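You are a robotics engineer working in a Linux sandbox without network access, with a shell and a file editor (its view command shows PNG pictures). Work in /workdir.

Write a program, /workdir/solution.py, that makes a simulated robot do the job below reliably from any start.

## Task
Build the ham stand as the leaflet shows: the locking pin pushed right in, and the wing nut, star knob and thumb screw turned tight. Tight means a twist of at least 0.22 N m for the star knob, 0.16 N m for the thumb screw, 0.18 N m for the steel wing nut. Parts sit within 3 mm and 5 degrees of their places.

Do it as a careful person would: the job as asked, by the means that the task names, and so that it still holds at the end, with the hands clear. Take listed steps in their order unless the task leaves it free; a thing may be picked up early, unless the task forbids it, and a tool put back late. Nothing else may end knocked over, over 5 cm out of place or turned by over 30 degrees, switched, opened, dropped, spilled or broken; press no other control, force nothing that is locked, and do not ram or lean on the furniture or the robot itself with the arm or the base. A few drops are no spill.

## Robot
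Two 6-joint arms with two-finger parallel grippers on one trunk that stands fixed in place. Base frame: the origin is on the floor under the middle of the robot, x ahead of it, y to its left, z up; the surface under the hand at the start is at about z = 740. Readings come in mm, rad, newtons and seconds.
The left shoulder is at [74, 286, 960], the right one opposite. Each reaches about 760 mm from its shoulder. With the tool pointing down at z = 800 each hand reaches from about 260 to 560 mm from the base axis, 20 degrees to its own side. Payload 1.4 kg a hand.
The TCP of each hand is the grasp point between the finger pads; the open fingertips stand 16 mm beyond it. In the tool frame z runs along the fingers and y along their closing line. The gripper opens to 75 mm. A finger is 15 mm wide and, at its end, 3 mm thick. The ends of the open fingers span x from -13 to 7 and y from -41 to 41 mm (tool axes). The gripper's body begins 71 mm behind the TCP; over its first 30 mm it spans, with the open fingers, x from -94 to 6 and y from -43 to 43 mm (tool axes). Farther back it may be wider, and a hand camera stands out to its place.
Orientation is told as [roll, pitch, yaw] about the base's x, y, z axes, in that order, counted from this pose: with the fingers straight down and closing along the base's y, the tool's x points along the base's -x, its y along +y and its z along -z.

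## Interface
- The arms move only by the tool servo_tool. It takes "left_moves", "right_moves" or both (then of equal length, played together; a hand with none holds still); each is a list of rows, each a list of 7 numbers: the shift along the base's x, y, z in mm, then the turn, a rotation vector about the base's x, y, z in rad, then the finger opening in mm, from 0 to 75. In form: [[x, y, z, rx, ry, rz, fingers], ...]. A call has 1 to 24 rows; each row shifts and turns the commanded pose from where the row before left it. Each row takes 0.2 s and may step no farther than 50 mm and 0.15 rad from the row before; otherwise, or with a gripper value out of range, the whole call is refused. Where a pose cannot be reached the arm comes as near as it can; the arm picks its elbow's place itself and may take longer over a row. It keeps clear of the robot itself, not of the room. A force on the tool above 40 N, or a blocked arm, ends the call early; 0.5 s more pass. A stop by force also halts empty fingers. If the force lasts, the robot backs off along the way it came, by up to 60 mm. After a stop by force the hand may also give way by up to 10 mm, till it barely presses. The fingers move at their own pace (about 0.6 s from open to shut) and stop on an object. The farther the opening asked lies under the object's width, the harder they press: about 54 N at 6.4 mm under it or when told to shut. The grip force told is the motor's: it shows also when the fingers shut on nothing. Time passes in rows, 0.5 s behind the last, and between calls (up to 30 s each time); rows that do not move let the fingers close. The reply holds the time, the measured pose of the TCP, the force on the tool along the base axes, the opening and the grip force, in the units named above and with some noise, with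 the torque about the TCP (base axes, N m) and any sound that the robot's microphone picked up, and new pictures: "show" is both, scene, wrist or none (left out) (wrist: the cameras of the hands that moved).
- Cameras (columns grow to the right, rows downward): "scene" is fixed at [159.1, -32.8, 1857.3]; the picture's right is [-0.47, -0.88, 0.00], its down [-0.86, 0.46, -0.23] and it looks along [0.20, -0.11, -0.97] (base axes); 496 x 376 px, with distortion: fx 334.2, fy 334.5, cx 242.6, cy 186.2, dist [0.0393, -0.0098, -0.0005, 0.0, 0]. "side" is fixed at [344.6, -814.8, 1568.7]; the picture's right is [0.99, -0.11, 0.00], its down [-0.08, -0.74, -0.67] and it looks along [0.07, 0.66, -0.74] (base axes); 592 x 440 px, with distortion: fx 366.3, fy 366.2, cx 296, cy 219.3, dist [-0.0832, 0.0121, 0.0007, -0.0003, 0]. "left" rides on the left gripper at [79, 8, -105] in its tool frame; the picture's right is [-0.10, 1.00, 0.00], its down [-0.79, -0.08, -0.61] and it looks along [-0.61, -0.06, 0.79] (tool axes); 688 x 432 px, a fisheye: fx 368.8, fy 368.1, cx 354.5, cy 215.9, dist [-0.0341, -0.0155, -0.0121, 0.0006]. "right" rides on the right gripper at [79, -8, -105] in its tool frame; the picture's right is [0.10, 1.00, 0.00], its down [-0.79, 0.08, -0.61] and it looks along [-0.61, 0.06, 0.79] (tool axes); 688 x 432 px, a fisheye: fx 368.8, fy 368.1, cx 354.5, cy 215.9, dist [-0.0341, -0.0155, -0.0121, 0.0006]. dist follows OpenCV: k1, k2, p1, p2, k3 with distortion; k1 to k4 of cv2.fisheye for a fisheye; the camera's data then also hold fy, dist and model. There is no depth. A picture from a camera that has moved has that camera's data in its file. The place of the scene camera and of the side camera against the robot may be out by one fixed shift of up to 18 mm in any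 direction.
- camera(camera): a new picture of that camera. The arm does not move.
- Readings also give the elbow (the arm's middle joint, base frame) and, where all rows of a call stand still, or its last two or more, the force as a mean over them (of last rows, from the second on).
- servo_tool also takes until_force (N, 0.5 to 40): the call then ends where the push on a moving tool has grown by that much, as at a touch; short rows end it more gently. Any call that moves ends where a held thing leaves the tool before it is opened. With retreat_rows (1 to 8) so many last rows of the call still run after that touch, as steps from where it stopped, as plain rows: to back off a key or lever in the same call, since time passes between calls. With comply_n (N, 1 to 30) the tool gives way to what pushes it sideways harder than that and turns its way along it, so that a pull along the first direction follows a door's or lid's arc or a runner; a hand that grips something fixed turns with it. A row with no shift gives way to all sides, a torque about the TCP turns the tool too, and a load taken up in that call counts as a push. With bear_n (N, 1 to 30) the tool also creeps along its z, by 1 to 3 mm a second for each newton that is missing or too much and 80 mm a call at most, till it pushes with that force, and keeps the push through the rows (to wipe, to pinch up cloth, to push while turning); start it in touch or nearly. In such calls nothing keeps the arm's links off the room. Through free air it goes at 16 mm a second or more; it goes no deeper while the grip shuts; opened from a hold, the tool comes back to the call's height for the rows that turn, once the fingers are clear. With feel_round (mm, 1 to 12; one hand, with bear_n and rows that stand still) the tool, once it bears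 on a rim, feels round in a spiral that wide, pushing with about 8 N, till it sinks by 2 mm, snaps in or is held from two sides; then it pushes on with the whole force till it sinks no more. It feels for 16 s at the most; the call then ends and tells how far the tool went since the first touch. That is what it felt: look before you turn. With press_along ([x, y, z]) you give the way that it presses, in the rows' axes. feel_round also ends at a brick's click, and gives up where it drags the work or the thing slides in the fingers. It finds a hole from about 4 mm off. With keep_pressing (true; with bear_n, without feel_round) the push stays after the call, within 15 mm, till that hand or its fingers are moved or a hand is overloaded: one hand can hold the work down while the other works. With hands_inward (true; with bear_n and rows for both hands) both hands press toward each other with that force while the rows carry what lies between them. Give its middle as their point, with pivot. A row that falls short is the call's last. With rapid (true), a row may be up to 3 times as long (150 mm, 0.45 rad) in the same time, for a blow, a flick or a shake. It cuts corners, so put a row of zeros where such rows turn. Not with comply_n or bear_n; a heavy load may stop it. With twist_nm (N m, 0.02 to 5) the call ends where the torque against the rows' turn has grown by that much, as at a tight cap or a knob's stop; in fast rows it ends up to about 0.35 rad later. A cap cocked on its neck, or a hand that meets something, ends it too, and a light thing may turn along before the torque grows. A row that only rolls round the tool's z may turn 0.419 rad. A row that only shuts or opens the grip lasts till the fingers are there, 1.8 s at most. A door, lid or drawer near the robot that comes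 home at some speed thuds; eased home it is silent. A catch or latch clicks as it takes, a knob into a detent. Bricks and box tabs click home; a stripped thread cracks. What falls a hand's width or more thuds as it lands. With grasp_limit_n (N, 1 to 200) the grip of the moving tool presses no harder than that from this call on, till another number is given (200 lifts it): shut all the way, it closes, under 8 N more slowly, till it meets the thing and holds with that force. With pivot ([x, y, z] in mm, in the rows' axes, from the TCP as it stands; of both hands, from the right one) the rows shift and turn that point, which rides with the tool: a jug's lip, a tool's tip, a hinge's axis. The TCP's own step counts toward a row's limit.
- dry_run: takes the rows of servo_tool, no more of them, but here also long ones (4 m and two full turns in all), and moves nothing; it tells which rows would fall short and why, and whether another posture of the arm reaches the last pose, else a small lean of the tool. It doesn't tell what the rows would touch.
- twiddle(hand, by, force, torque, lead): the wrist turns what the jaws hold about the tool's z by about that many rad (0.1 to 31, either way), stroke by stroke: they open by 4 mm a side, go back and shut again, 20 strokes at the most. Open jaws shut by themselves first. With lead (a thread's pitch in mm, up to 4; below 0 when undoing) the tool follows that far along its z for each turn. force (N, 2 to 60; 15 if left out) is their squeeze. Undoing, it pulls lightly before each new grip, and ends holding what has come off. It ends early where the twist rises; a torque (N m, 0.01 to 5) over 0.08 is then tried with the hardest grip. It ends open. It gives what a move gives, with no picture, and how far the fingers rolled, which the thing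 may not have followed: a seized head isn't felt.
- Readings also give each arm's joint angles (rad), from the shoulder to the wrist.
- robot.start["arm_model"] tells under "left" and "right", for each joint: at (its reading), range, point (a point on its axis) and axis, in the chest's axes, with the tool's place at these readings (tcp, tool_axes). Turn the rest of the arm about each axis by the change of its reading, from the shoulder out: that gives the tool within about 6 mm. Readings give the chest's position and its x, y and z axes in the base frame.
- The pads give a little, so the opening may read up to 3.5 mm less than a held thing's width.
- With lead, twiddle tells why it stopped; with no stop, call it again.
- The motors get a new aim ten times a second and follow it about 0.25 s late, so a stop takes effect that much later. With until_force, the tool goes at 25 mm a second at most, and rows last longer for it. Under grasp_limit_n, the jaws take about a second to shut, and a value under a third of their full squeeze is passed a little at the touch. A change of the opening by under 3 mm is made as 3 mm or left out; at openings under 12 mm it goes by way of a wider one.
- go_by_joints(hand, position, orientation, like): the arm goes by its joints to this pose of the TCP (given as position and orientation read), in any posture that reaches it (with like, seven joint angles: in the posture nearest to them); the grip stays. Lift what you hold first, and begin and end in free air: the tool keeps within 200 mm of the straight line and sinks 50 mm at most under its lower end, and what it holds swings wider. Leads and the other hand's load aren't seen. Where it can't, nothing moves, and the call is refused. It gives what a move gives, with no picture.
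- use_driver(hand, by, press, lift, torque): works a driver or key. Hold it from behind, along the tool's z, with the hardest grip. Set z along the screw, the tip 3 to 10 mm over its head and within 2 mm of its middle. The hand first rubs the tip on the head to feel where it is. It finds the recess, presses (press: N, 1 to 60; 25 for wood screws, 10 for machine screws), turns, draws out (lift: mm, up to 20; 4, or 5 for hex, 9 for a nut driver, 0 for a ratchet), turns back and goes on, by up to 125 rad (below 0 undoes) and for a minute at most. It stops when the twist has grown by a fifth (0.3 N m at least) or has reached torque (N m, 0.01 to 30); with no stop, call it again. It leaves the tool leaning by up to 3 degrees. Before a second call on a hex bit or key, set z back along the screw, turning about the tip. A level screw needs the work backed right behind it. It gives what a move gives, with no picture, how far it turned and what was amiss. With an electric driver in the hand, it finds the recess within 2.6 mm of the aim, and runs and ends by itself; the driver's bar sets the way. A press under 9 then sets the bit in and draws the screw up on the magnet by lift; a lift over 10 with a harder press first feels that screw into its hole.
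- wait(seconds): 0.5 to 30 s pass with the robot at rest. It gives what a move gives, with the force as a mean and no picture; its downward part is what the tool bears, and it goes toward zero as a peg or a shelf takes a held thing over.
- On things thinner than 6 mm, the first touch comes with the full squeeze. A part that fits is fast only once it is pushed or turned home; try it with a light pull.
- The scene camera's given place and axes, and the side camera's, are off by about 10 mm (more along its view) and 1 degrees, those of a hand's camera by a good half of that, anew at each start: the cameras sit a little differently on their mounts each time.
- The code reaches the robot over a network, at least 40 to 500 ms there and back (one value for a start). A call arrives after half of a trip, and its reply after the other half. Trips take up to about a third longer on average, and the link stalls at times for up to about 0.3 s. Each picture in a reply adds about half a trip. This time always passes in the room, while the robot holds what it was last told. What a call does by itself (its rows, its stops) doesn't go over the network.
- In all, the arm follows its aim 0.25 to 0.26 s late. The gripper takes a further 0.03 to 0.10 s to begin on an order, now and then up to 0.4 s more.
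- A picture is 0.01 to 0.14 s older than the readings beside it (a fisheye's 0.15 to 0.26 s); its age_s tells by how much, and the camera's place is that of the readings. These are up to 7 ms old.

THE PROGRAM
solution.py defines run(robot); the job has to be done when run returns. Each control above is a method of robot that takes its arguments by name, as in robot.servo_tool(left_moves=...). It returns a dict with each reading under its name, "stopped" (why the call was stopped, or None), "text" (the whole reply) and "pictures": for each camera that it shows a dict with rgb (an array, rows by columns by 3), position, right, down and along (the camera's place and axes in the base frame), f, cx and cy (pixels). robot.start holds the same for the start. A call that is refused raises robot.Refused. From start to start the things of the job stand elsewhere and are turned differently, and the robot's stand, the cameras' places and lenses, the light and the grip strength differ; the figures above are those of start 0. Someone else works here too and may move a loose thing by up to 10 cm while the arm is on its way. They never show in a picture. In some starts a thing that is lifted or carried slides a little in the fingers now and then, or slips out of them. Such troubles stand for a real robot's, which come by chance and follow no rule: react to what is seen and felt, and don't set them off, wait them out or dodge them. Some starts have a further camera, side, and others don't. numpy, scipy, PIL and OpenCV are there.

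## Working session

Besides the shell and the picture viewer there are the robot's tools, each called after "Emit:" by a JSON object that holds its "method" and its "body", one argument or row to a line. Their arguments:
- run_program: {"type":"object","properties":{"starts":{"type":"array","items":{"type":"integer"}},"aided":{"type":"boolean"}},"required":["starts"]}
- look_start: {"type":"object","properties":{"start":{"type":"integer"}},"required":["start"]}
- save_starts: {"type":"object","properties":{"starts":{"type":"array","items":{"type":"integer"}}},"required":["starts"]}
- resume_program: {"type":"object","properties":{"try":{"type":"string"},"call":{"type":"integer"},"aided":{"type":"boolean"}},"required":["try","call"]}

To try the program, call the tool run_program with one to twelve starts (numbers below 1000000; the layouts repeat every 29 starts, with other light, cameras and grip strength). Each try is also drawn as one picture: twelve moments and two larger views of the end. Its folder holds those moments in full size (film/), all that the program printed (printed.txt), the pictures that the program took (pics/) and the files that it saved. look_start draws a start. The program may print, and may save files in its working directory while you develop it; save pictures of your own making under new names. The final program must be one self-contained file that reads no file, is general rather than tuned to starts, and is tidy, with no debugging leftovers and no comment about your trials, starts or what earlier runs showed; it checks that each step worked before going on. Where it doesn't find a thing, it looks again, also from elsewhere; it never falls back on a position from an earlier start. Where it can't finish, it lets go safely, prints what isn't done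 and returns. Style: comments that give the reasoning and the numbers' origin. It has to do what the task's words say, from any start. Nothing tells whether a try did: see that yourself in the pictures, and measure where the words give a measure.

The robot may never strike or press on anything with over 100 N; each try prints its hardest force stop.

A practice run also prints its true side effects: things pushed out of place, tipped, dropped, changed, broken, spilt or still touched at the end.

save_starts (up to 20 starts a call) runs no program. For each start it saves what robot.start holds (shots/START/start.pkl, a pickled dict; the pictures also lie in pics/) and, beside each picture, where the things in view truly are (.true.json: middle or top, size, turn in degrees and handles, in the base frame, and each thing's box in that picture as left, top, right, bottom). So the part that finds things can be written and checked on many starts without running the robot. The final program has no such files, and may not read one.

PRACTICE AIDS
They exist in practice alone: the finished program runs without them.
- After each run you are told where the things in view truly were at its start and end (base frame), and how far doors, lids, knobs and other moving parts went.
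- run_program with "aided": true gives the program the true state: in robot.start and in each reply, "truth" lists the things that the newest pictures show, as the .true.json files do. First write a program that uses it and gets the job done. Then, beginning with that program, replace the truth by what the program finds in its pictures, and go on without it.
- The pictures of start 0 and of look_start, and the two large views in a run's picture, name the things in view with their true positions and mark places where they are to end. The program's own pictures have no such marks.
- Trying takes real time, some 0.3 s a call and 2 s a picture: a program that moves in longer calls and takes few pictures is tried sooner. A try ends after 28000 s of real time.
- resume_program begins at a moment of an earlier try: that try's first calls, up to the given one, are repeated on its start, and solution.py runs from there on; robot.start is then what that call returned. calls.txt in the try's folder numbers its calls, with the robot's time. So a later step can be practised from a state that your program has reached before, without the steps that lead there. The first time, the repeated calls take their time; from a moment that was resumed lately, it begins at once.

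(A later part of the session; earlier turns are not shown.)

```bash
cd /workdir; cat src/a_geometry.py src/b_parts.py
```

```text
import contextlib
import functools
import itertools

import cv2
import numpy as np
from scipy.linalg import block_diag
from scipy.spatial import ConvexHull
from scipy.spatial.distance import cdist
from scipy.spatial.transform import Rotation

# ------------------------------------------------------------------ geometry
# Lengths are in mm, angles in rad. A pose is a 4 x 4 matrix; a twist is a
# shift followed by a rotation vector.

DEG = np.pi / 180
X, Y, Z = np.eye(3)


def rot(vector):
    """Rotation matrix of a rotation vector."""
    return cv2.Rodrigues(np.asarray(vector, float))[0]


def rotvec(matrix):
    return Rotation.from_matrix(matrix[:3, :3]).as_rotvec()


def pose(place=(0, 0, 0), turn=None):
    out = np.eye(4)
    out[:3, 3] = place
    if turn is not None:
        out[:3, :3] = turn if np.ndim(turn) == 2 else rot(turn)
    return out


def yawed(angle, place=(0, 0, 0)):
    return pose(place, angle * Z)


def inv(a):
    return np.linalg.inv(a)


def apply(a, points):
    """Moves points by a pose, or by each of a stack of poses."""
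    shift = a[..., :3, 3] if a.ndim == 2 else a[..., None, :3, 3]
    return np.asarray(points, float) @ np.swapaxes(a[..., :3, :3], -1, -2) + shift


def from_twist(twist):
    return pose(twist[:3], twist[3:])


def to_twist(a):
    return np.r_[a[:3, 3], rotvec(a)]


def adjoint(a):
    """Carries a small twist from the frame a into the frame that a is given in."""
    out = np.kron(np.eye(2), a[:3, :3])
    out[:3, 3:] = np.cross(a[:3, 3], a[:3, :3].T).T
    return out


def shifted(a, shift):
    """The pose moved along the base's axes."""
    return pose(shift) @ a


def turned(a, point, vector):
    """The pose turned about a point, both given in the base frame."""
    return pose(point, vector) @ pose(-np.asarray(point, float)) @ a


def between(a, b, share):
    """Straight line for the place, even turn for the axes."""
    turn = rot(share * rotvec(b[:3, :3] @ a[:3, :3].T))
    return pose(a[:3, 3] + share * (b[:3, 3] - a[:3, 3]), turn @ a[:3, :3])


def apart(a, b):
    """Distance and angle between two poses."""
    return norm(a[:3, 3] - b[:3, 3]), norm(rotvec(a[:3, :3].T @ b[:3, :3]))


def norm(vector):
    return float(np.linalg.norm(vector))


def unit(vector):
    return vector / (np.linalg.norm(vector, axis=-1, keepdims=True) + 1e-12)


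def wrap(angle, period=2 * np.pi):
    return (angle + period / 2) % period - period / 2


def heading(vector):
    return float(np.arctan2(vector[1], vector[0]))


class Solid:
    """A convex body, the hull of some points, less convex holes.

    A smooth one shows only its silhouette.
    """

    def __init__(self, points, holes=(), smooth=False):
        self.points, self.holes, self.smooth = np.asarray(points, float), holes, smooth
        hull = ConvexHull(self.points)
        first = np.unique(hull.equations.round(4) + 0.0, axis=0, return_index=True)[1]
        self.planes = hull.equations[first]
        self.edges = []
        for i, (corners, neighbours) in enumerate(zip(hull.simplices, hull.neighbors)):
            for k, j in enumerate(neighbours):
                n1, n2 = hull.equations[i, :3], hull.equations[j, :3]
                if i < j and n1 @ n2 < 0.9999:
                    self.edges.append((*np.delete(corners, k), n1, n2))

    def span(self, eye, rays, grow):
        """Where the rays eye + t * ray enter and leave the hull."""
        height = self.planes[:, :3] @ eye + self.planes[:, 3] - grow
        rate = rays @ self.planes[:, :3].T + 1e-12
        t = -height / rate
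        return (np.where(rate < 0, t, 0).max(axis=1).clip(0),
                np.where(rate > 0, t, 1).min(axis=1).clip(max=1))

    def hides(self, eye, rays, grow):
        enter, leave = self.span(eye, rays, grow)
        hit = enter < leave
        for hole in self.holes:
            index = np.flatnonzero(hit)
            a, b = hole.span(eye, rays[index], 0.1)
            hit[index[(a <= enter[index]) & (b >= leave[index])]] = False
        return hit

    def distance(self, points):
        """A lower bound of the distance to the hull; negative inside."""
        return (points @ self.planes[:, :3].T + self.planes[:, 3]).max(axis=-1)

    def gap(self, points):
        """The same, but a point in a hole is outside."""
        return np.max([self.distance(points)] + [-hole.distance(points) for hole in self.holes], axis=0)


class Model:
    """Solids in one frame, with points spread along their edges."""

    def __init__(self, solids, step=2.0):
        self.solids = solids
        rows = []
        for solid in solids:
            for body in (solid, *solid.holes):
                for i, j, n1, n2 in body.edges:
                    a, b = body.points[i], body.points[j]
                    crease = n1 @ n2 < np.cos(35 * DEG) and not solid.smooth
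                    if crease or body is solid:
                        count = max(1, round(norm(b - a) / step))
                        for share in (np.arange(count) + 0.5) / count:
                            rows.append([*(a + share * (b - a)), *unit(b - a), *n1, *n2,
                                         crease, body is not solid, norm(b - a) / count])
        rows = np.array(rows).reshape(-1, 15)
        self.points, self.tangents, self.n1, self.n2 = np.split(rows[:, :12], 4, axis=1)
        self.crease, self.of_hole, self.length = rows[:, 12] > 0, rows[:, 13] > 0, rows[:, 14]
        # Where two solids meet flush, one face of the edge is buried and no edge shows.
        def buried(direction):
            return self.distance(self.points + 0.2 * direction) < 0
        across = unit(self.n1 - self.n2)
        self.seam = (buried(across) | buried(-across)) & ~buried(self.n1 + self.n2) & ~self.of_hole
        corners = np.vstack([solid.points for solid in solids])
        self.corners = corners[ConvexHull(corners).vertices]
        self.middle = (corners.min(axis=0) + corners.max(axis=0)) / 2
        self.radius = np.linalg.norm(corners - self.middle, axis=1).max()

    def hides(self, eye, points, grow=-0.15):
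        hidden = np.zeros(len(points), bool)
        rays = points - eye
        # Only rays that pass through the bounding sphere can be blocked.
        t = (rays @ (self.middle - eye) / (rays ** 2).sum(axis=1)).clip(0, 1)
        near = np.linalg.norm(eye + t[:, None] * rays - self.middle, axis=1) < self.radius + 3
        for solid in self.solids:
            index = np.flatnonzero(near & ~hidden)
            if len(index):
                hidden[index] = solid.hides(eye, rays[index], grow)
        return hidden

    def outline(self, eye):
        """Indices of the edge points that show as an edge from the eye."""
        sight = eye - self.points
        front1, front2 = (self.n1 * sight).sum(axis=1) > 0, (self.n2 * sight).sum(axis=1) > 0
        index = np.flatnonzero((self.of_hole | (front1 != front2) | (self.crease & front1)) & ~self.seam)
        return index[~self.hides(eye, self.points[index])]

    def distance(self, points):
        return np.min([solid.distance(points) for solid in self.solids], axis=0)

    def gap(self, points):
        return np.min([solid.gap(points) for solid in self.solids], axis=0)


def box(x, y, z):
    return np.array(list(itertools.product(x, y, z)), float)


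def both(half):
    return -half, half


def lathe(profile, centre=(0, 0), sides=24):
    """Points of a round body along z, from (radius, z) pairs."""
    angles = np.arange(sides) * 2 * np.pi / sides
    return np.array([[centre[0] + r * np.cos(a), centre[1] + r * np.sin(a), z]
                     for r, z in profile for a in angles])


def along_x(points):
    """Lays a body that was built along z along x."""
    return points[:, [2, 0, 1]]


def along_y(points):
    """Lays a body that was built along z along y."""
    return points[:, [0, 2, 1]]


def plate(outline, y):
    """A flat piece from its (x, z) outline and its span in y."""
    return np.array([[x, side, z] for x, z in outline for side in y], float)


# ------------------------------------------------------------------ the parts
# All sizes were measured on close pictures of the parts, to about 0.3 mm.

TABLE = 740.0
HALF_TURN = yawed(np.pi)
UPRIGHT = np.eye(4)


class Kind:
    """What is known of a part before it is seen.

    rests: the ways it can lie on the table, the last shaky of them too shaky to put it down so;
    perches: the ways it stands in the holder.
    same: turns that leave it as it is; alike: turns that change it little.
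    pinches: (middle, closing line, width) of the places to take it by.
    """

    def __init__(self, name, colour, solids, step, rests=(UPRIGHT,), shaky=0, perches=(),
                 same=(), alike=(), pinches=()):
        self.name, self.colour, self.model = name, colour, Model(solids, step)
        self.same, self.alike, self.pinches = [np.eye(4), *same], [np.eye(4), *alike], pinches
        self.rests = [shifted(rest, Z * (TABLE - apply(rest, self.model.corners)[:, 2].min())) for rest in rests]
        self.stands = [rest @ turn for rest in self.rests[:len(rests) - shaky] for turn in self.same
                       if abs(apply(rest @ turn, self.model.corners)[:, 2].min() - TABLE) < 0.1]
        self.perches = [pose(Z * (TABLE + height)) for height in perches]
        cells = np.unique((self.model.points / 5).round(), axis=0, return_index=True)[1]
        self.skin = self.model.points[cells]


def lying(axis, degrees=90):
    return pose(turn=axis * degrees * DEG)


def mirrored(outline):
    return [(-x, z) for x, z in outline]


def bore(radius, z, centre=(0, 0)):
    return lathe([(radius, z[0]), (radius, z[1])], centre, 16)


def make_board():
    """Origin on the table under its middle, x toward the socket."""
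    tray = Solid(box((-25, 95.3), both(46.1), (23.8, 24)))  # only its rim shows
    cross = [Solid(along_y(bore(4.3, (15.3 * side, 34.8 * side), (150, 46)))) for side in (-1, 1)]
    mortise = Solid(box((134.7, 165.3), both(15.3), (24, 64)))
    return Kind("board", "wood", [
        Solid(box(both(200), both(80), (6, 24)), [tray]),
        Solid(box((115.2, 184.8), both(34.8), (24, 64)), [mortise, *cross]),
        Solid(lathe([(4, 24), (4, 32), (3, 33)], (-150, 0), 16)),
        Solid(lathe([(3.2, 24), (3.2, 40.5), (1.7, 42)], (-68, 0), 16)),
    ], 3.0, rests=[], perches=[0], alike=[HALF_TURN])


def make_rest():
    """Origin under the peg hole, x along the tail."""
    solids = [Solid(box((-30, 100), both(20), (0, 3)), [Solid(bore(4.1, (0, 3))), Solid(bore(3.2, (0, 3), (82, 0)))])]
    wing = np.array([(-30, 20, 15), (22.2, 20, 15), (-22, 58.2, 48.2), (14, 58.2, 48.2)])
    for side in (-1, 1):
        solids.append(Solid(box((-30, 51.5), (17 * side, 20 * side), (3, 15.8))))
        solids.append(Solid(np.vstack([wing, wing + (0, -2.1, 2.1)]) * (1, side, 1)))
        solids.append(Solid(lathe([(2.3, 3), (2.3, 17), (0.3, 23)], (18 * side, 0), 10), smooth=True))
    pinches = [((x, 0, 9), Y, 40) for x in (34, 44)]
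    pinches += [((-2, 44 * side, 37.3), unit(np.array([0, -33.2 * side, 38.2])), 3) for side in (-1, 1)]
    return Kind("spiked rest", "steel", solids, 2.0, pinches=pinches)


def make_nut():
    """Origin under the hub, wings along x."""
    wing = [(5, 1.3), (11.3, 4), (18, 12.3), (17.2, 18.8), (13.7, 21), (10.3, 20.3), (5, 9.7)]
    return Kind("wing nut", "steel", [
        Solid(lathe([(6.8, 0), (6.6, 10)], sides=20), [Solid(bore(3, (0, 10)))]),
        Solid(plate(wing, both(1.7))), Solid(plate(mirrored(wing), both(1.7))),
    ], 1.0, rests=[lying(X), UPRIGHT], same=[HALF_TURN], pinches=[((0, 0, 15), X, 36)])


def make_upright():
    """Origin under its foot, the cross hole along y."""
    return Kind("upright", "wood", [
        Solid(box(both(15), both(15), (0, 150)), [Solid(along_y(bore(4.4, both(15), (0, 17))))]),
        Solid(np.vstack([box(both(9), both(9), (150, 166.3)), box(both(6), both(6), (169.5,))])),
        Solid(lathe([(3.8, 169.5), (3.8, 184), (2.8, 185)], sides=16)),
    ], 2.0, rests=[UPRIGHT, lying(X), lying(Y)], same=[HALF_TURN], alike=[yawed(90 * DEG)],
        pinches=[((0, 0, z), axis, 30) for z in (135, 100) for axis in (X, Y)])


def make_pin():
    """Origin where the shaft leaves the head, the shaft along y."""
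    return Kind("locking pin", "wood", [
        Solid(box(both(10.8), (-23.5, 0), both(10.8))),
        Solid(along_y(lathe([(4, 0), (4, 60.5), (2.5, 62.5)], sides=16))),
    ], 1.5, same=[lying(Y, angle) for angle in (90, 180, 270)],
        pinches=[((0, -12, 0), axis, 21.6) for axis in (X, Z)]
        + [((x, -11.75, z), Y, 23.5) for x in both(7.5) for z in both(7.5)])


def make_arm():
    """Origin under the big hole, the small one toward -x."""
    holes = [Solid(box(both(9.1), both(9.1), (0, 20))), Solid(box((-86.1, -73.9), both(6.1), (0, 20)))]
    return Kind("wooden arm", "wood", [Solid(box((-105, 25), both(20), (0, 20)), holes)], 2.0,
                same=[pose((0, 0, 20), np.pi * X)], alike=[yawed(np.pi, (-80, 0, 0))],
                pinches=[((x, 0, 10), Y, 40) for x in (-20, -45, -90)] + [((x, 0, 10), Z, 20) for x in (-40, -95)])


def make_knob():
    """Origin under the hub. Its lobes are rounded, so only their silhouette counts."""
    lobe = np.array([[r * np.cos(a * DEG), side * r * np.sin(a * DEG), 0]
                     for r, a in ((19.9, 4), (18.8, 12), (16.3, 32)) for side in (-1, 1)] + [[-3, 0, 0]])
    lobe = np.vstack([lobe + 9.5 * Z, lobe + 19.4 * Z, 0.75 * lobe + 23 * Z])
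    turns = [yawed(angle * DEG) for angle in range(0, 360, 60)]
    solids = [Solid(lathe([(14.3, 0), (14.3, 9.5)]), smooth=True)]
    solids += [Solid(apply(turn, lobe), smooth=True) for turn in turns]
    return Kind("star knob", "dark", solids, 1.5, same=turns[1:], alike=[yawed(30 * DEG)],
                pinches=[((0, 0, 14), turn[:3, 1], 35) for turn in turns[:3]])


def make_ring():
    """Origin on top of the square peg, the ring's axis along x."""
    def hoop(radius):
        return along_x(lathe([(radius, -11), (radius, 11)], (0, 42), 48))
    band = [((0, 33.7 * np.sin(a), 42 + 33.7 * np.cos(a)), X, 22) for a in np.array([0, 50, -50, 90, -90]) * DEG]
    return Kind("hoof ring", "steel", [
        Solid(hoop(35.5), [Solid(hoop(32))]),
        Solid(box(both(11), both(9.4), (74, 86)), [Solid(bore(3.8, (76, 86)))]),
        Solid(box(both(11), both(11), (0, 8.3))),
        Solid(box(both(6), both(6), (-19, 0))),
    ], 2.0, rests=[lying(Y)], perches=[45], same=[HALF_TURN], pinches=[*band, ((0, 0, 81), Y, 18.8)])


def make_screw():
    """Origin at the tip, the paddle along x."""
    paddle = [(8.4, 44), (17, 52), (17, 60.7), (15.5, 63.3), (12, 65)]
    return Kind("thumb screw", "steel", [
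        Solid(lathe([(2.9, 0), (3.65, 1), (3.65, 38)], sides=16)),
        Solid(lathe([(8.1, 38), (8.1, 44)], sides=20)),
        Solid(plate(paddle + mirrored(paddle), both(2.2))),
    ], 1.2, rests=[lying(X), UPRIGHT], shaky=1, perches=[7], same=[HALF_TURN],
        pinches=[((0, 0, 56), X, 34), ((0, 0, 56), Y, 4.4), ((0, 0, 27), X, 7.3)])


def make_holder():
    holes = [Solid(box((-81, -49), both(16), (5, 45))), Solid(bore(4.4, (7, 45), (70, 0)))]
    return Kind("holder", "wood", [Solid(box(both(95), both(40), (0, 45)), holes)], 3.0, alike=[HALF_TURN])


def make_leaflet():
    """Origin under the middle of its lower edge; it leans back along y."""
    face = box(both(210), (0, 1), (0,))
    return Kind("leaflet", "steel", [Solid(np.vstack([face, face + (0, 192, 265), face + (0, 192, 0)]))], 8.0)


BOARD, REST, NUT, POST, PIN = make_board(), make_rest(), make_nut(), make_upright(), make_pin()
ARM, KNOB, RING, SCREW = make_arm(), make_knob(), make_ring(), make_screw()
HOLDER, LEAFLET = make_holder(), make_leaflet()

# ------------------------------------------------------------------ the hand
# A finger, measured on its silhouette: at each z of the tool its back edge
# and its thickness. Its front edge is straight, at x = 7, and its inner face
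# draws back by 3 mm from tip to root.

FINGER_Z = np.array([16, 4.4, -10.2, -52.2])
FINGER_BACK = np.array([-3.4, -16.7, -29, -63.6])
FINGER_THICK = np.array([2.5, 4.4, 6.4, 21.5])


def finger_faces(z):
    """y of the inner and the outer face of a shut finger."""
    inner = 3.07 * (16 - z) / 70 - 0.15
    return inner, inner + np.interp(-z, -FINGER_Z, FINGER_THICK)


@functools.lru_cache(maxsize=None)
def fingers(opening):
    solids = []
    for side in (-1, 1):
        levels = [box((back, 6.9), side * (opening / 2 + np.array(finger_faces(z))), (z,))
                  for z, back in zip(FINGER_Z, FINGER_BACK)]
        solids += [Solid(np.vstack(levels[:3]), smooth=True), Solid(np.vstack(levels[2:]), smooth=True)]
    return Model(solids)


PALM = Model([Solid(box((-94, 9), both(66), (-100, -50)))], 50)


@functools.lru_cache(maxsize=None)
def hand_body(opening):
    """The hand as an obstacle to the other one: fingers, their roots, palm and motors, camera."""
    return Model([*fingers(opening).solids, Solid(box((-97, 9), both(max(opening / 2 + 26, 46)), (-100, -48))),
                  Solid(lathe([(34, -100), (34, -200)], (-44, 0), 8)), Solid(box((-15, 103), both(25), (-130, -96)))], 50)


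@functools.lru_cache(maxsize=None)
def hand_balls(opening):
    """Balls (x, y, z, radius) that cover the hand, finest at the fingertips."""
    balls = []
    for z in (16, 12, 8, 3, -3, -10, -20, -30, -41):
        back = np.interp(-z, -FINGER_Z, FINGER_BACK)
        for x in np.linspace(back, 7, int((7 - back) / (5 if z > -12 else 12)) + 2):
            balls += [(x, side * (opening / 2 + y), z, 0) for y in finger_faces(z) for side in (-1, 1)]
    balls += [(x, side * (opening / 2 + y), -57, 8)                    # the fingers' roots
              for x in np.linspace(-87, 0, 7) for y in (10, 17) for side in (-1, 1)]
    balls += [(x, y, -80, 17) for x in (-78, -55, -33, -10) for y in (-28, 0, 28)]
    balls += [(-44, 0, z, 32) for z in (-115, -145)]                   # the motors
    balls += [(x, 0, -121, 7) for x in (0, 20, 40, 60)]                # the camera's rod
    balls += [(86, y, -113, 17) for y in (-8, 8)]                      # the camera
    balls = np.array(balls)
    # The hand's turn is less sure than its place, so the balls grow toward the wrist.
    balls[:, 3] += 0.03 * (16 - balls[:, 2])
    return balls
```

```bash
cd /workdir; cat src/c_vision.py src/d_belief.py src/f_bench.py
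```

```text
# ------------------------------------------------------------------ pictures

class View:
    """A hand camera's picture with its fisheye lens. The camera's frame is right, down, along."""

    def __init__(self, picture):
        self.rgb = np.asarray(picture["rgb"])
        self.size = np.array(self.rgb.shape[1::-1])
        self.focal = np.array([picture["f"], picture["fy"]])
        self.centre = np.array([picture["cx"], picture["cy"]])
        self.dist = np.asarray(picture["dist"], float)
        axes = np.column_stack([picture[name] for name in ("right", "down", "along")])
        self.told = pose(picture["position"], Rotation.from_matrix(axes).as_matrix())
        # In logarithms a shadow shifts the first channel only, and a colour
        # cast adds a constant; the 12 keeps the grain of dark parts small.
        r, g, b = np.moveaxis(np.log(self.rgb.astype(np.float32) + 12), 2, 0)
        self.channels = cv2.GaussianBlur(np.dstack([(r + g + b) / 3, r - g, g - b]), (0, 0), 0.6)

    def project(self, points):
        x, y, z = np.moveaxis(points, -1, 0)
        k, radius = self.dist, np.hypot(x, y) + 1e-9
        angle = np.arctan2(radius, z)
        a2 = np.minimum(angle, 1.15) ** 2
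        scale = angle * (1 + a2 * (k[0] + a2 * (k[1] + a2 * (k[2] + a2 * k[3])))) / radius
        return np.stack([x * scale, y * scale], axis=-1) * self.focal + self.centre

    def inside(self, pixels, margin=4):
        # The lens's circle ends about 355 px from the middle.
        return (((pixels > margin) & (pixels < self.size - 1 - margin)).all(axis=-1)
                & (np.linalg.norm(pixels - self.centre, axis=-1) < 345))


def sample(image, pixels):
    pixels = pixels.astype(np.float32)
    return cv2.remap(image, pixels[..., 0], pixels[..., 1], cv2.INTER_LINEAR,
                     borderMode=cv2.BORDER_REPLICATE)


class Edges:
    """A model's visible edges in one view, and the picture's contrast across them."""

    STEP = 0.5  # px between samples across an edge

    def __init__(self, view, model, seen, others, reach):
        eye = inv(seen)[:3, 3]
        index = model.outline(eye)
        points = apply(seen, model.points[index])
        keep = view.inside(view.project(points))
        for other, other_seen, grow in others:
            back = inv(other_seen)
            keep[keep] = ~other.hides(back[:3, 3], apply(back, points[keep]), grow)
        self.index, points = index[keep], points[keep]
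        self.view, self.points = view, model.points[self.index]
        self.pixels = view.project(points)
        along = view.project(points + 0.1 * model.tangents[self.index] @ seen[:3, :3].T) - self.pixels
        # A point stands for as many pixels of edge as it covers, up to the
        # 5 px over which its contrast is averaged.
        self.weight = np.minimum(10 * np.linalg.norm(along, axis=1) * model.length[self.index], 5) / 5
        along = unit(along)
        self.normals = along @ [[0, 1], [-1, 0]]
        self.offsets = np.arange(-reach - 2, reach + 2.1, self.STEP)
        self.contrast = np.zeros((len(points), len(self.offsets)), np.float32)
        if len(points):
            line = self.pixels[:, None] + self.offsets[:, None] * self.normals[:, None]
            colour = sum(sample(view.channels, line + s * along[:, None]) for s in (-2, -1, 0, 1, 2)) / 5
            step = (colour[:, 4:] - colour[:, :-4]) * np.float32([1, 2.5, 1.5])
            self.contrast[:, 2:-2] = np.linalg.norm(step, axis=2)

    def shift(self, seen):
        """How far each point moves across its edge when the model is seen at this pose."""
        return ((self.view.project(apply(seen, self.points)) - self.pixels) * self.normals).sum(axis=1)


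def peaks(contrast, offsets):
    """Offsets and strengths (0 to 1) of the contrast's maxima along each line."""
    a, b, c = contrast[:, :-2], contrast[:, 1:-1], contrast[:, 2:]
    top = (b > a) & (b >= c)
    place = offsets[1:-1] + Edges.STEP * 0.5 * (a - c) / np.minimum(a - 2 * b + c, -1e-6) * top
    # Grain and wood figure give steps of about 0.05; true edges mostly over 0.15.
    return place, np.where(top, b ** 2 / (b ** 2 + 0.12 ** 2), 0)


def search(slopes, place, strength, weight, mean, reach, rng):
    """The state, in units of its prior, that lays the most points on edges."""
    grid = np.arange(-reach, reach + 0.1, 0.5)
    hits = np.zeros((len(place), len(grid)), np.float32)
    rows, columns = np.nonzero(strength)
    cells = np.round((place[rows, columns] + reach) * 2).astype(int).clip(0, len(grid) - 1)
    hits[rows, cells] = strength[rows, columns]
    hits[:, [0, -1]] = 0
    some = rng.permutation(len(place))[:250]
    hits, slopes, weight = hits[some], slopes[some], weight[some] * len(place) / len(some)
    states, spread = mean[None], 1.0
    for width in np.geomspace(max(reach / 8, 1), 0.8, 5):
        field = hits
        for k in range(1, int(4 * width) + 1):
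            near = cv2.dilate(hits, np.ones((1, 2 * k + 1), np.uint8))
            field = np.maximum(field, near * np.float32(np.exp(-0.5 * (k / 2 / width) ** 2)))
        steps = rng.standard_normal((800, len(mean))) * spread
        if len(states) > 1:
            # Stay within a few widths in the picture, but roam where the picture says little.
            values, axes = np.linalg.eigh(slopes.T @ slopes / len(slopes))
            steps = steps * np.minimum(1, 1.2 * width / spread / np.sqrt(values.clip(1e-9))) @ axes.T
        states = np.vstack([states, states[rng.integers(len(states), size=len(steps))] + steps])
        cells = (np.float32(2 * states) @ np.float32(slopes.T) + (2 * reach + 0.5)).clip(0, len(grid) - 1).astype(np.int32)
        score = field.ravel()[cells + np.arange(len(slopes), dtype=np.int32) * len(grid)] @ weight - 1.0 * ((states - mean) ** 2).sum(axis=1)
        states, spread = states[np.argsort(-score)[:25]], spread * 0.7
    return states[0]


class Fit:
    """Fits a model's pose in one view to the edges, starting from a guess.

    prior is the covariance of the guess, as a twist in the model's frame;
    others lists what may hide the model, as (model, pose in the camera, margin).
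    """

    def __init__(self, view, model, guess, prior, others):
        root = np.linalg.cholesky(prior)
        state, rng = np.zeros(6), np.random.default_rng(0)
        self.twist, self.covariance, self.seen = np.zeros(6), prior, guess
        self.count = self.score = self.support = self.evidence = self.surprise = 0.0
        # The search reaches three times as far as the guess is unsure.
        corners = [view.project(apply(guess @ from_twist(0.1 * axis), model.corners)) for axis in (0 * root[0], *root.T)]
        spread = 10 * np.median(np.sqrt(((corners[1:] - corners[0]) ** 2).sum(axis=(0, 2))))
        reaches = [reach for reach in (min(round(2.5 * spread), 45), 10) if 6 < reach <= 2.5 * spread + 1]
        for stage, reach in enumerate(reaches + [5, 4]):
            edges = Edges(view, model, guess @ from_twist(root @ state), others, reach)
            if edges.weight.sum() < 3:
                return
            slopes = np.column_stack([100 * edges.shift(guess @ from_twist(root @ (state + 0.01 * axis)))
                                      for axis in np.eye(6)])
            place, strength = peaks(edges.contrast, edges.offsets)
            step = np.zeros(6)
            if stage < max(len(reaches), 1) and spread > 1:
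                step = search(slopes, place, strength, edges.weight, -state, reach, rng)
            for width in (1.5, 1.2, 1.0, 0.8, 0.7, 0.6, 0.6, 0.6):
                miss = place - (slopes @ step)[:, None]
                chance = strength * np.exp(-0.5 * (miss / width) ** 2)
                total = chance.sum(axis=1)
                miss = (chance * miss).sum(axis=1) / (total + 1e-9)
                # Neighbouring points share their errors, so each counts as 1 px of noise.
                trust = edges.weight * total ** 2 / (total + 0.1) / np.maximum(total, 0.5)
                information = slopes.T @ (slopes * trust[:, None]) + np.eye(6)
                step = step + np.linalg.solve(information, slopes.T @ (trust * miss) - state - step)
            state = state + step
        self.twist, self.covariance = root @ state, root @ np.linalg.inv(information) @ root.T
        self.seen, self.surprise = guess @ from_twist(self.twist), float(state @ state)
        self.count, self.score = float(edges.weight.sum()), float(edges.weight @ chance.max(axis=1))
        self.support = self.score / self.count
        # A wrong pose still finds edges under about a third of its points.
        self.evidence = self.score - 0.35 * self.count - 0.5 * self.surprise


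# ------------------------------------------------------------------ what is believed
# The arms' errors, the cameras' mounts and the poses of all things share one
# Kalman filter, so that a picture of one thing also corrects the rest.

class Belief:
    def __init__(self):
        self.covariance, self.members = np.zeros((0, 0)), []

    def join(self, member, sigma):
        start = len(self.covariance)
        self.covariance = block_diag(self.covariance, np.diag(np.square(sigma)))
        self.members.append(member)
        return slice(start, len(self.covariance))

    def predict(self, slopes):
        return slopes @ self.covariance @ slopes.T

    def learn(self, slopes, prior, mean, covariance):
        """A quantity that depends on the state went from (0, prior) to (mean, covariance)."""
        gain = np.linalg.solve(prior, slopes @ self.covariance).T
        self.covariance -= gain @ (prior - covariance) @ gain.T
        self.covariance = (self.covariance + self.covariance.T) / 2
        for member in self.members:
            member.correct((gain @ mean)[member.slot])

    def fade(self, slot, keep, noise):
        """Scales some errors by keep and adds noise (a covariance) to them."""
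        self.covariance[slot] *= np.reshape(keep, (-1, 1))
        self.covariance[:, slot] *= keep
        self.covariance[slot, slot] += noise


class Frame:
    """An uncertain pose, given in its parent's frame (None: the base frame)."""

    def __init__(self, belief, parent, local, sigma):
        self.belief, self.parent, self.local = belief, parent, local
        self.slot = belief.join(self, sigma)

    @property
    def pose(self):
        return self.parent.pose @ self.local if self.parent else self.local

    def slopes(self):
        """How the state's errors move this frame, as a twist in its own axes."""
        out = np.zeros((6, len(self.belief.covariance)))
        out[:, self.slot] = np.eye(6)
        return out + adjoint(inv(self.local)) @ self.parent.slopes() if self.parent else out

    def slopes_in(self, other):
        return self.slopes() - adjoint(inv(self.pose) @ other.pose) @ other.slopes()

    def correct(self, step):
        self.local = self.local @ from_twist(step)

    def blur(self, sigma, about=None, keep=1.0):
        """Makes the pose less sure, by a spread that is given in the frame about."""
        root = np.diag(sigma) if about is None else adjoint(inv(self.pose) @ about) * sigma
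        self.belief.fade(self.slot, keep, root @ root.T)

    def put(self, parent, where, sigma, about=None):
        """Forgets the old pose; where is given in the base frame."""
        self.parent, self.local = parent, inv(parent.pose) @ where if parent else where
        self.blur(sigma, about, keep=0.0)


class Thing(Frame):
    def __init__(self, table, kind):
        super().__init__(table.belief, table, np.eye(4), np.ones(6))
        self.table, self.kind, self.model = table, kind, kind.model

    @property
    def middle(self):
        return apply(self.pose, self.model.middle)

    def lay(self, where, shift, turn):
        """It lies on the table, so its height is known; a small thing may lie askew, a big one can't."""
        tilt = min(40 / self.model.radius ** 2, 0.06)
        self.put(self.table, where, [shift, shift, 0.5, tilt, tilt, turn], pose(apply(where, self.model.middle)))


# ------------------------------------------------------------------ the bench

class Trouble(Exception):
    """A step did not work."""


# Balls along an arm: shares of the five points that forward() gives, and radii.
LINK_SHARES = np.array([[1 - s, s, 0, 0, 0] for s in (0, 0.25, 0.5, 0.75)]
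                       + [[0, 1 - s, s, 0, 0] for s in np.linspace(0, 1, 6)] + [[0, 0, 0, 1, 0], [0, 0, 0, 0, 1]])
LINK_RADII = np.array([45, 38, 38, 38, 45, 45, 45, 42, 40, 40, 42, 44])


class Bench:
    """Both arms and the things on the table: seeing them, and moving among them."""

    def __init__(self, robot):
        self.belief, self.things = Belief(), {}
        self.table = Frame(self.belief, None, np.eye(4), np.zeros(6))
        # Until the table is surveyed the hands stay above its tallest part and near the robot.
        self.floor, self.area = TABLE + 190, np.array([[150, -700], [900, 520]])
        self.left, self.right = self.arms = [Arm(robot, self.belief, name) for name in ("left", "right")]
        self.rng = np.random.default_rng(0)
        for arm in self.arms:
            self.find_mount(arm, View(robot.start["pictures"][arm.name]))

    def other(self, arm):
        return self.right if arm is self.left else self.left

    def add(self, kind):
        if kind not in self.things:
            self.things[kind] = Thing(self.table, kind)
        return self.things[kind]

    # -- seeing

    def find_mount(self, arm, view):
        """The fingers in the picture tell how the camera sits on the hand."""
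        seen = inv(arm.camera.local)
        slopes = -adjoint(arm.camera.local) @ arm.camera.slopes_in(arm)
        prior = self.belief.predict(slopes) + np.diag([0.3, 0.1, 0.3, 0.002, 0.002, 0.002]) ** 2
        fit = Fit(view, fingers(round(arm.opening, 1)), seen, prior, [(PALM, seen, 2)])
        if fit.support > 0.5:
            self.belief.learn(slopes, prior, fit.twist, fit.covariance)
        return fit

    def screens(self, arm, thing=None):
        """What may hide a thing from a hand's camera."""
        back = inv(arm.camera.pose)
        out = [(model, back @ hand.pose, margin) for hand, margin in ((arm, 0.8), (self.other(arm), 4))
               for model in (fingers(round(2 * hand.opening) / 2), PALM)]
        return out + [(other.model, back @ other.pose, -0.3) for other in self.things.values() if other is not thing]

    def fit(self, arm, view, thing, screens=None, turn=np.eye(4)):
        seen = inv(arm.camera.pose) @ thing.pose @ turn
        slopes = adjoint(inv(turn)) @ thing.slopes_in(arm.camera)
        # No fit is better than the model and the lens: some 0.1 mm and 0.2 % of the distance.
        middle = apply(seen, thing.model.middle)
        sight = seen[:3, :3].T @ middle
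        floor = np.diag([0.1] * 3 + [0.1 / thing.model.radius] * 3) ** 2
        floor[:3, :3] += 0.002 ** 2 * np.outer(sight, sight)
        carry = adjoint(pose(thing.model.middle))
        prior = self.belief.predict(slopes) + carry @ floor @ carry.T
        fit = Fit(view, thing.model, seen, prior, screens or self.screens(arm, thing))
        fit.slopes, fit.prior = slopes, prior
        return fit

    def observe(self, arm, view, thing, least=0.4, screens=None):
        """Corrects the belief by a thing's edges in a new picture; tells whether they were there."""
        fit = self.fit(arm, view, thing, screens)
        found = fit.count > 8 and fit.support > least and fit.surprise < 40
        if found:
            self.belief.learn(fit.slopes, fit.prior, fit.twist, fit.covariance)
        return found

    # -- keeping clear

    def clearance(self, arm, joints, opening, ignore=(), load=None, others=None):
        """The least gap in mm between the arm and anything else, for a stack of joint angles.

        load is (kind, pose in the tool) of a thing in the hand; others are the other arm's angles, if not its present ones.
        """
        tools, points = forward(arm.side, joints)
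        balls = hand_balls(round(opening))
        if load:
            balls = np.vstack([balls, np.pad(apply(load[1], load[0].skin), ((0, 0), (0, 1)))])
        links = LINK_SHARES @ points
        centres = np.concatenate([apply(tools, balls[:, :3]), links[:, 4:]], axis=1)
        radii = np.r_[balls[:, 3], LINK_RADII[4:]]
        x, y, z = np.moveaxis(centres, -1, 0)
        # Table, wall on the left, and the robot's stand: the slab under its shoulders and the pole.
        gaps = np.min([z - self.floor, self.area[1, 1] - y, np.maximum(x - 135, z - 900), np.maximum(x - 40, abs(y) - 90)], axis=0)
        obstacles = [(thing.model, thing.pose) for thing in self.things.values() if thing not in ignore and thing is not arm.held]
        other = self.other(arm)
        if other not in ignore:
            tool, points = forward(other.side, other.joints if others is None else others)
            obstacles.append((hand_body(round(other.opening) if others is None else 60), tool))
            spans = cdist(centres.reshape(-1, 3), LINK_SHARES @ points) - LINK_RADII - 10
            gaps = np.minimum(gaps, spans.min(axis=1).reshape(gaps.shape))
        low, high = centres.min(axis=(0, 1)) - 70, centres.max(axis=(0, 1)) + 70
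        for model, where in obstacles:
            middle = apply(where, model.middle)
            if (middle > low - model.radius).all() and (middle < high + model.radius).all():
                near = (x - middle[0]) ** 2 + (y - middle[1]) ** 2 + (z - middle[2]) ** 2 < (model.radius + 30 + radii) ** 2
                if near.any():
                    gaps[near] = np.minimum(gaps[near], model.gap(apply(inv(where), centres[near])))
        # The hand must also miss its own arm, up to the middle of the forearm.
        some = np.flatnonzero(radii[:len(balls)] > 18).tolist() + list(range(0, len(balls), 12))
        own = np.linalg.norm(centres[:, some, None] - links[:, None, :8], axis=-1) - radii[some, None] - LINK_RADII[:8]
        return np.minimum((gaps - radii).min(axis=1), own.min(axis=(1, 2)) + 10)

    def route(self, arm, goal, opening):
        """Corners of a path in joint space that keeps 20 mm off, as far as its ends allow."""
        start = arm.joints
        load = (arm.held.kind, arm.held.local) if arm.held else None
        ends = self.clearance(arm, np.array([start, goal]), opening, load=load)
        lever = np.array([450, 450, 400, 250, 180, 100])

        def length(a, b):
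            return np.linalg.norm((a - b) * lever, axis=-1)

        def free(a, b):
            joints = np.linspace(a, b, int(length(a, b) / 15) + 2)[1:]
            wanted = np.minimum(20, np.minimum(ends[0] + 0.15 * length(joints, start),
                                               ends[1] + 0.15 * length(joints, goal)) - 1.5)
            return all((self.clearance(arm, joints[k::3], opening, load=load) >= wanted[k::3]).all()
                       for k in range(min(3, len(joints))))

        trees = [[[start]], [[goal]]]  # each node is the path from its root
        path = [start, goal] if free(start, goal) else None
        for attempt in range(400):
            if path:
                break
            # Ways round lead mostly upward: shoulder back, elbow open.
            aim = start + self.rng.uniform(-0.1, 1.1) * (goal - start)
            aim += min(0.3 + attempt / 40, 2) * self.rng.normal([0, -0.25, -0.05, 0, 0, 0], 0.25)
            aim[1:4] -= 0 if attempt % 2 else (0.05, 0.15, -0.1)
            if abs(inverse(arm.side, forward(arm.side, aim)[0])[0] - aim).max() > 1e-6 or \
                    arm.solve(forward(arm.side, aim)[0])[1] < 0.04:
                continue
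            joined = []
            for tree in trees:
                for branch in sorted(tree, key=lambda nodes: length(nodes[-1], aim))[:2]:
                    if free(branch[-1], aim):
                        tree.append(branch + [aim])
                        joined.append(tree[-1])
                        break
            if len(joined) == 2:
                path = joined[0] + joined[1][-2::-1]
        if not path:
            raise Trouble(f"the {arm.name} arm finds no free way")
        for k in range(len(path) - 2, 0, -1):
            if free(path[k - 1], path[k + 1]):
                del path[k]
        return path

    def travel(self, arm, goal, opening=None):
        """Goes to link angles by a free way."""
        for _ in range(3):
            corners = self.route(arm, goal, max(arm.opening, opening or 0))
            path = []
            for a, b in zip(corners, corners[1:]):
                # Short first and last steps keep the arm from swinging wide.
                count = int(abs(b - a).max() / 0.08) + 3
                shares = np.linspace(0, 1, count + 1)[1:]
                path += list(a + (b - a) * (0.15 * shares + 0.85 * shares ** 2 * (3 - 2 * shares))[:, None])
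            if not arm.follow(path, opening, free=False) and abs(arm.joints - goal).max() < 0.06:
                return
            arm.relax()
        raise Trouble(f"the {arm.name} arm is stopped on its way")
```

```bash
cd /workdir; cat src/g_search.py
```

```text
# ------------------------------------------------------------------ finding things

def ramp(values, low, high):
    return ((values - low) / (high - low)).clip(0, 1)


class Shot:
    """A picture with the state of the arm that took it, kept for searching."""

    def __init__(self, arm, view):
        self.arm, self.view, self.state = arm, view, (arm.motors, arm.slack)
        hand = inv(arm.camera.local)
        self.screens = [(fingers(round(2 * arm.opening) / 2), hand, 1.5), (PALM, hand, 1.5)]
        self.clear = ~(self.cover(*self.screens[0][:2]) | self.cover(*self.screens[1][:2]))
        self.camera = arm.camera.pose

    @contextlib.contextmanager
    def revisit(self):
        """Thinks of the arm as it stood for this picture."""
        arm = self.arm
        now, (arm.motors, arm.slack) = (arm.motors, arm.slack), self.state
        arm.shake()
        yield
        arm.motors, arm.slack = now
        arm.shake()

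    def cover(self, model, seen):
        """The pixels that a model covers, with a rim of 3 px."""
        mask = np.zeros(self.view.rgb.shape[:2], np.uint8)
        for solid in model.solids:
            ends = solid.points[[edge[:2] for edge in solid.edges]]
            points = apply(seen, np.linspace(ends[:, 0], ends[:, 1], 9).reshape(-1, 3))
            points = points[points[:, 2] > 5]
            if len(points):
                cv2.fillConvexPoly(mask, cv2.convexHull(self.view.project(points).astype(np.int32)), 1)
        return cv2.dilate(mask, np.ones((7, 7), np.uint8)) > 0

    def at(self, image, points):
        """Values of an image at a grid of points of the room, and whether each is in view."""
        pixels = self.view.project(apply(inv(self.camera), points))
        return sample(image, pixels), self.view.inside(pixels) & (sample(self.clear.astype(np.uint8), pixels) > 0)

    def colours(self, green):
        """How wooden, steely and dark each pixel is against the table's green.

        Red over green exceeds the table's by 0.15 on steel and 0.45 on wood;
        green over blue by 0.4 on wood; the knob is a third as bright.
        """
        light, red, yellow = np.moveaxis(self.view.channels - green, 2, 0)
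        wood = ramp(red, 0.15, 0.3) * ramp(yellow, 0.05, 0.2)
        dark = ramp(-light, 0.6, 0.95) * (1 - wood)
        return {"wood": wood, "dark": dark, "steel": ramp(red, 0.04, 0.11) * (1 - wood) * (1 - dark)}


def level_grid(low, high, cell, height):
    x, y = np.meshgrid(np.arange(low[0], high[0], cell), np.arange(low[1], high[1], cell), indexing="ij")
    return np.dstack([x, y, np.full(x.shape, height)])


class Finder:
    """Searches the table for things by colour and shape, and confirms them by their edges."""

    # Inward swing, reach, pitch and inward turn of the hand for a round of pictures. Together
    # they show each spot of the table at least twice; 1000 mm up the hand passes over everything.
    ROUND = [(60, 300, 0, -70), (45, 250, 10, -35), (25, 380, 10, 10), (-15, 350, 10, 105),
             (0, 300, 10, -20), (-15, 350, 0, -70)]

    def __init__(self, bench):
        self.bench, self.green = bench, {}

    def station(self, arm, swing, reach, pitch, turn, height=1000):
        yaw = -arm.side * swing * DEG
        place = (60 + reach * np.cos(yaw), 300 * arm.side + reach * np.sin(yaw), height)
        return arm.solve(tool_pose(place, yaw, pitch * DEG) @ yawed(arm.side * turn * DEG))[0]

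    def park(self, arm):
        goal = self.station(arm, -22, 220, 10, 0, 1020)
        if abs(arm.joints - goal).max() > 0.1:
            self.bench.travel(arm, goal)

    def round(self):
        shots = []
        for arm in self.bench.arms:
            self.park(self.bench.other(arm))
            for station in self.ROUND:
                with contextlib.suppress(Trouble):
                    self.bench.travel(arm, self.station(arm, *station), 0)  # shut fingers hide the least
                    shots.append(Shot(arm, arm.look()))
        return shots

    def survey(self):
        """Finds the board, learns the arms' errors from it, and then finds all else."""
        bench, shots = self.bench, self.round()
        self.find_table(shots)
        self.find_board(shots)
        for arm in bench.arms[::-1]:
            self.park(bench.other(arm))
            for _ in range(5):
                with contextlib.suppress(Trouble):
                    bench.travel(arm, self.telling_view(arm))
                    view = arm.look()
                    bench.observe(arm, view, bench.things[BOARD])
                    shots.append(Shot(arm, view))
        for shot in shots:
            with shot.revisit():
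                shot.camera = shot.arm.camera.pose
        self.find_table(shots)
        for kind in (LEAFLET, HOLDER, ARM, POST, PIN, RING, REST, KNOB, SCREW, NUT):
            self.find(kind, shots)
        bench.floor = TABLE
        return shots

    def find_table(self, shots):
        """The table's colour in each camera, and where that colour ends."""
        grid = level_grid((100, -900), (1100, 900), 8, TABLE)
        votes = np.zeros(grid.shape[:2])
        for arm in self.bench.arms:
            seen = [(shot, *shot.at(shot.view.channels, grid)) for shot in shots if shot.arm is arm]
            # Nothing else there has so little red in it as the table.
            middle = (abs(grid[..., :2] - (450, 0)) < (250, 450)).all(axis=-1)
            colours = np.vstack([values[ok & middle] for _, values, ok in seen])
            self.green[arm] = np.median(colours[colours[:, 1] < np.percentile(colours[:, 1], 60)], axis=0)
            for shot, values, ok in seen:
                votes += ok * np.where(abs(values - self.green[arm])[..., 1:].max(axis=-1) < 0.07, 1, -1)
        rows, columns = np.nonzero(cv2.erode((votes > 0).astype(np.uint8), np.ones((5, 5), np.uint8)))
        self.bench.area = np.percentile(grid[rows, columns, :2], [0.2, 99.8], axis=0) + [[-16], [16]]

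    def find_board(self, shots):
        bench = self.bench
        guess = self.candidates(BOARD, shots)[0][1]
        shots = sorted(shots, key=lambda shot: -self.share(shot, BOARD, guess))
        # Before they are calibrated, the cameras are up to 20 mm and some degrees off.
        ends = [self.weigh(BOARD, guess @ turn, shots, [10, 10, 8, 0.03, 0.03, 0.04]) for turn in BOARD.alike]
        board = bench.add(BOARD)
        bench.table.blur([15, 15, 0, 0, 0, 0.04], guess)
        board.lay(max(ends, key=lambda end: end[0])[1], 0.1, 0.0005)
        count = 0
        for shot in shots:
            if self.share(shot, BOARD, board.pose) > 0.3:
                with shot.revisit():
                    count += bench.observe(shot.arm, shot.view, board, 0.5, shot.screens)
        if count < 3:
            raise Trouble("the board is not found")

    def telling_view(self, arm):
        """Link angles that show the board and at which the arm's pose is least sure."""
        bench, board = self.bench, self.bench.things[BOARD]
        joints = bench.rng.uniform([-0.4, -0.8, 0.7, -0.6, 0.6, -1.8], [1.1, 1.0, 2.4, 1.4, 2.5, 1.8], (3000, 6))
        tools = forward(arm.side, joints)[0]
        seen = apply(inv(tools @ arm.camera.local), board.middle[None])[:, 0]
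        # The middle of the picture's free half lies 16 degrees above its centre.
        good = (unit(seen) @ (0, -0.28, 0.96) > 0.95) & (seen[:, 2] < 480) & (tools[:, 0, 3] < 520)
        joints = joints[good & (arm.solve(tools)[1] > 0.08)][:60]
        joints = joints[bench.clearance(arm, joints, arm.opening) > 20]
        if not len(joints):
            raise Trouble("no view of the board")
        doubts = []
        for angles in joints:
            slopes = arm.features(angles, np.sign(arm.joints - angles))[:, :-6]
            doubt = slopes @ bench.belief.covariance[arm.slot, arm.slot][:-6, :-6] @ slopes.T
            lever = np.diag([1, 1, 1, 150, 150, 150]) @ jacobian(arm.side, angles)
            doubts.append(np.trace(lever @ doubt @ lever.T))
        return joints[np.argmax(doubts)]

    def share(self, shot, kind, where):
        return shot.at(shot.view.channels, apply(where, kind.skin)[None])[1].mean()

    def candidates(self, kind, shots, area=None):
        """Poses at which the thing's colour fills its cross-sections and ends at their rims, best first."""
        images = []
        for shot in shots:  # what is explained by a known thing says nothing
            colours = shot.colours(self.green[shot.arm])
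            known = np.zeros(shot.clear.shape, np.float32)
            for other in self.bench.things.values():
                if other.kind is not kind:
                    covered = shot.cover(other.model, inv(shot.camera) @ other.pose)
                    known = np.maximum(known, covered * (1 if other.kind is LEAFLET else colours[other.kind.colour]))
            images.append(np.dstack([colours[kind.colour], 1 - known]).astype(np.float32))
        low, high = self.bench.area if area is None else np.clip(area, *self.bench.area)
        cell = float(np.clip(kind.model.radius / 18, 2.5, 8))
        pad = int((kind.model.radius + 30) / cell)
        yaws = np.linspace(0, 2 * np.pi, int(np.clip(kind.model.radius / 2, 24, 72)), endpoint=False)
        rng, found = np.random.default_rng(0), []
        for rest in kind.rests + kind.perches:
            rest = shifted(rest, -apply(rest, kind.model.middle) * (1, 1, 0))
            levels = []
            for height in np.percentile(apply(rest, kind.skin)[:, 2], [15, 50, 85]) - 1:
                grid, total, weight = level_grid(low, high, cell, height), 0.02, 0.3
                for shot, image in zip(shots, images):
                    values, ok = shot.at(image, grid)
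                    trust = ok * values[..., 1] * 300 ** 2 / ((grid - shot.camera[:3, 3]) ** 2).sum(axis=-1)
                    total, weight = total + trust * values[..., 0], weight + trust
                local = level_grid((-pad * cell,) * 2, (pad * cell,) * 2, cell, height)
                inside = kind.model.gap(apply(inv(rest), local)) < 1.5
                away = cv2.distanceTransform((~inside).astype(np.uint8), cv2.DIST_L2, 3) * cell
                rim = (away > cell) & (away < 8 + 2 * cell)
                levels.append((np.pad((total / weight) ** 1.5, 2 * pad, constant_values=0.2).astype(np.float32),
                               [rng.permutation(local[part])[:70] for part in (inside, rim)]))
            # Only spots with much of the colour about them are worth all the turns.
            size = 2 * int(0.4 * kind.model.radius / cell) + 3
            dense = cv2.blur(sum(level for level, _ in levels), (size, size))[2 * pad:-2 * pad, 2 * pad:-2 * pad]
            dense -= 0.7 * cv2.blur(dense, (3 * size, 3 * size))
            i, j = np.unravel_index(np.argsort(-dense, axis=None)[:2500], dense.shape)
            scores = np.zeros((len(yaws), len(i)))
            for score, yaw in zip(scores, yaws):
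                for level, parts in levels:
                    for sign, points in zip((1, -1), parts):
                        steps = np.round(apply(yawed(yaw), points)[:, :2] / cell).astype(int) + 2 * pad
                        cells = (i * level.shape[1] + j)[:, None] + steps @ (level.shape[1], 1)
                        score += sign * level.ravel()[cells].mean(axis=1) / len(levels)
            for _ in range(3):
                k, n = np.unravel_index(scores.argmax(), scores.shape)
                found.append((scores[k, n], yawed(yaws[k], grid[i[n], j[n]] * (1, 1, 0)) @ rest))
                near = np.hypot(i - i[n], j - j[n]) * cell < 0.3 * kind.model.radius + 8
                for turn in kind.same:
                    twin = found[-1][1] @ turn @ inv(rest)
                    if twin[2, 2] > 0.9:
                        scores[np.outer(abs(wrap(yaws - heading(twin[:3, 0]))) < 0.7, near)] = -1
        return sorted(found, key=lambda entry: -entry[0])

    def weigh(self, kind, where, shots, sigma=None):
        """Fits a guess in the three best pictures; gives the evidence and the mean of the fitted poses."""
        middle = apply(where, kind.model.middle)
        shots = sorted(shots, key=lambda shot: -self.share(shot, kind, where) / norm(shot.camera[:3, 3] - middle))[:3]
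        size = max(kind.model.radius / 70, 1)
        root = adjoint(inv(where) @ pose(middle)) * (sigma or [3 * size, 3 * size, 1.5, 0.012, 0.012, 0.12 / size])
        fits = []
        for shot in shots:
            back = inv(shot.camera)
            screens = shot.screens + [(other.model, back @ other.pose, -0.3)
                                      for other in self.bench.things.values() if other.kind is not kind]
            fits.append(Fit(shot.view, kind.model, back @ where, root @ root.T, screens))
        weights = np.array([max(fit.evidence, 0) + 1e-3 for fit in fits])
        moved = where @ from_twist(weights @ [fit.twist for fit in fits] / weights.sum())
        turn = rotvec(moved[:3, :3] @ where[:3, :3].T)[2]
        where = shifted(turned(where, middle, turn * Z), (apply(moved, kind.model.middle) - middle) * (1, 1, 0))
        return sum(fit.evidence for fit in fits) / max(sum(fit.count for fit in fits), 10), where

    def find(self, kind, shots, area=None):
        """Looks for a thing in some pictures and, if it is there, believes so."""
        guesses = self.candidates(kind, shots, area)
        best, answer = 0.25, None
        for score, guess in guesses[:5]:
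            if score > max(0.7 * guesses[0][0], 0.1):
                for turn in kind.alike:
                    evidence, where = self.weigh(kind, guess @ turn, shots)
                    if evidence + score > best:
                        best, answer = evidence + score, where
        if answer is not None:
            self.bench.add(kind).lay(answer, 3, min(4 / kind.model.radius, 0.15))
        return answer is not None
```

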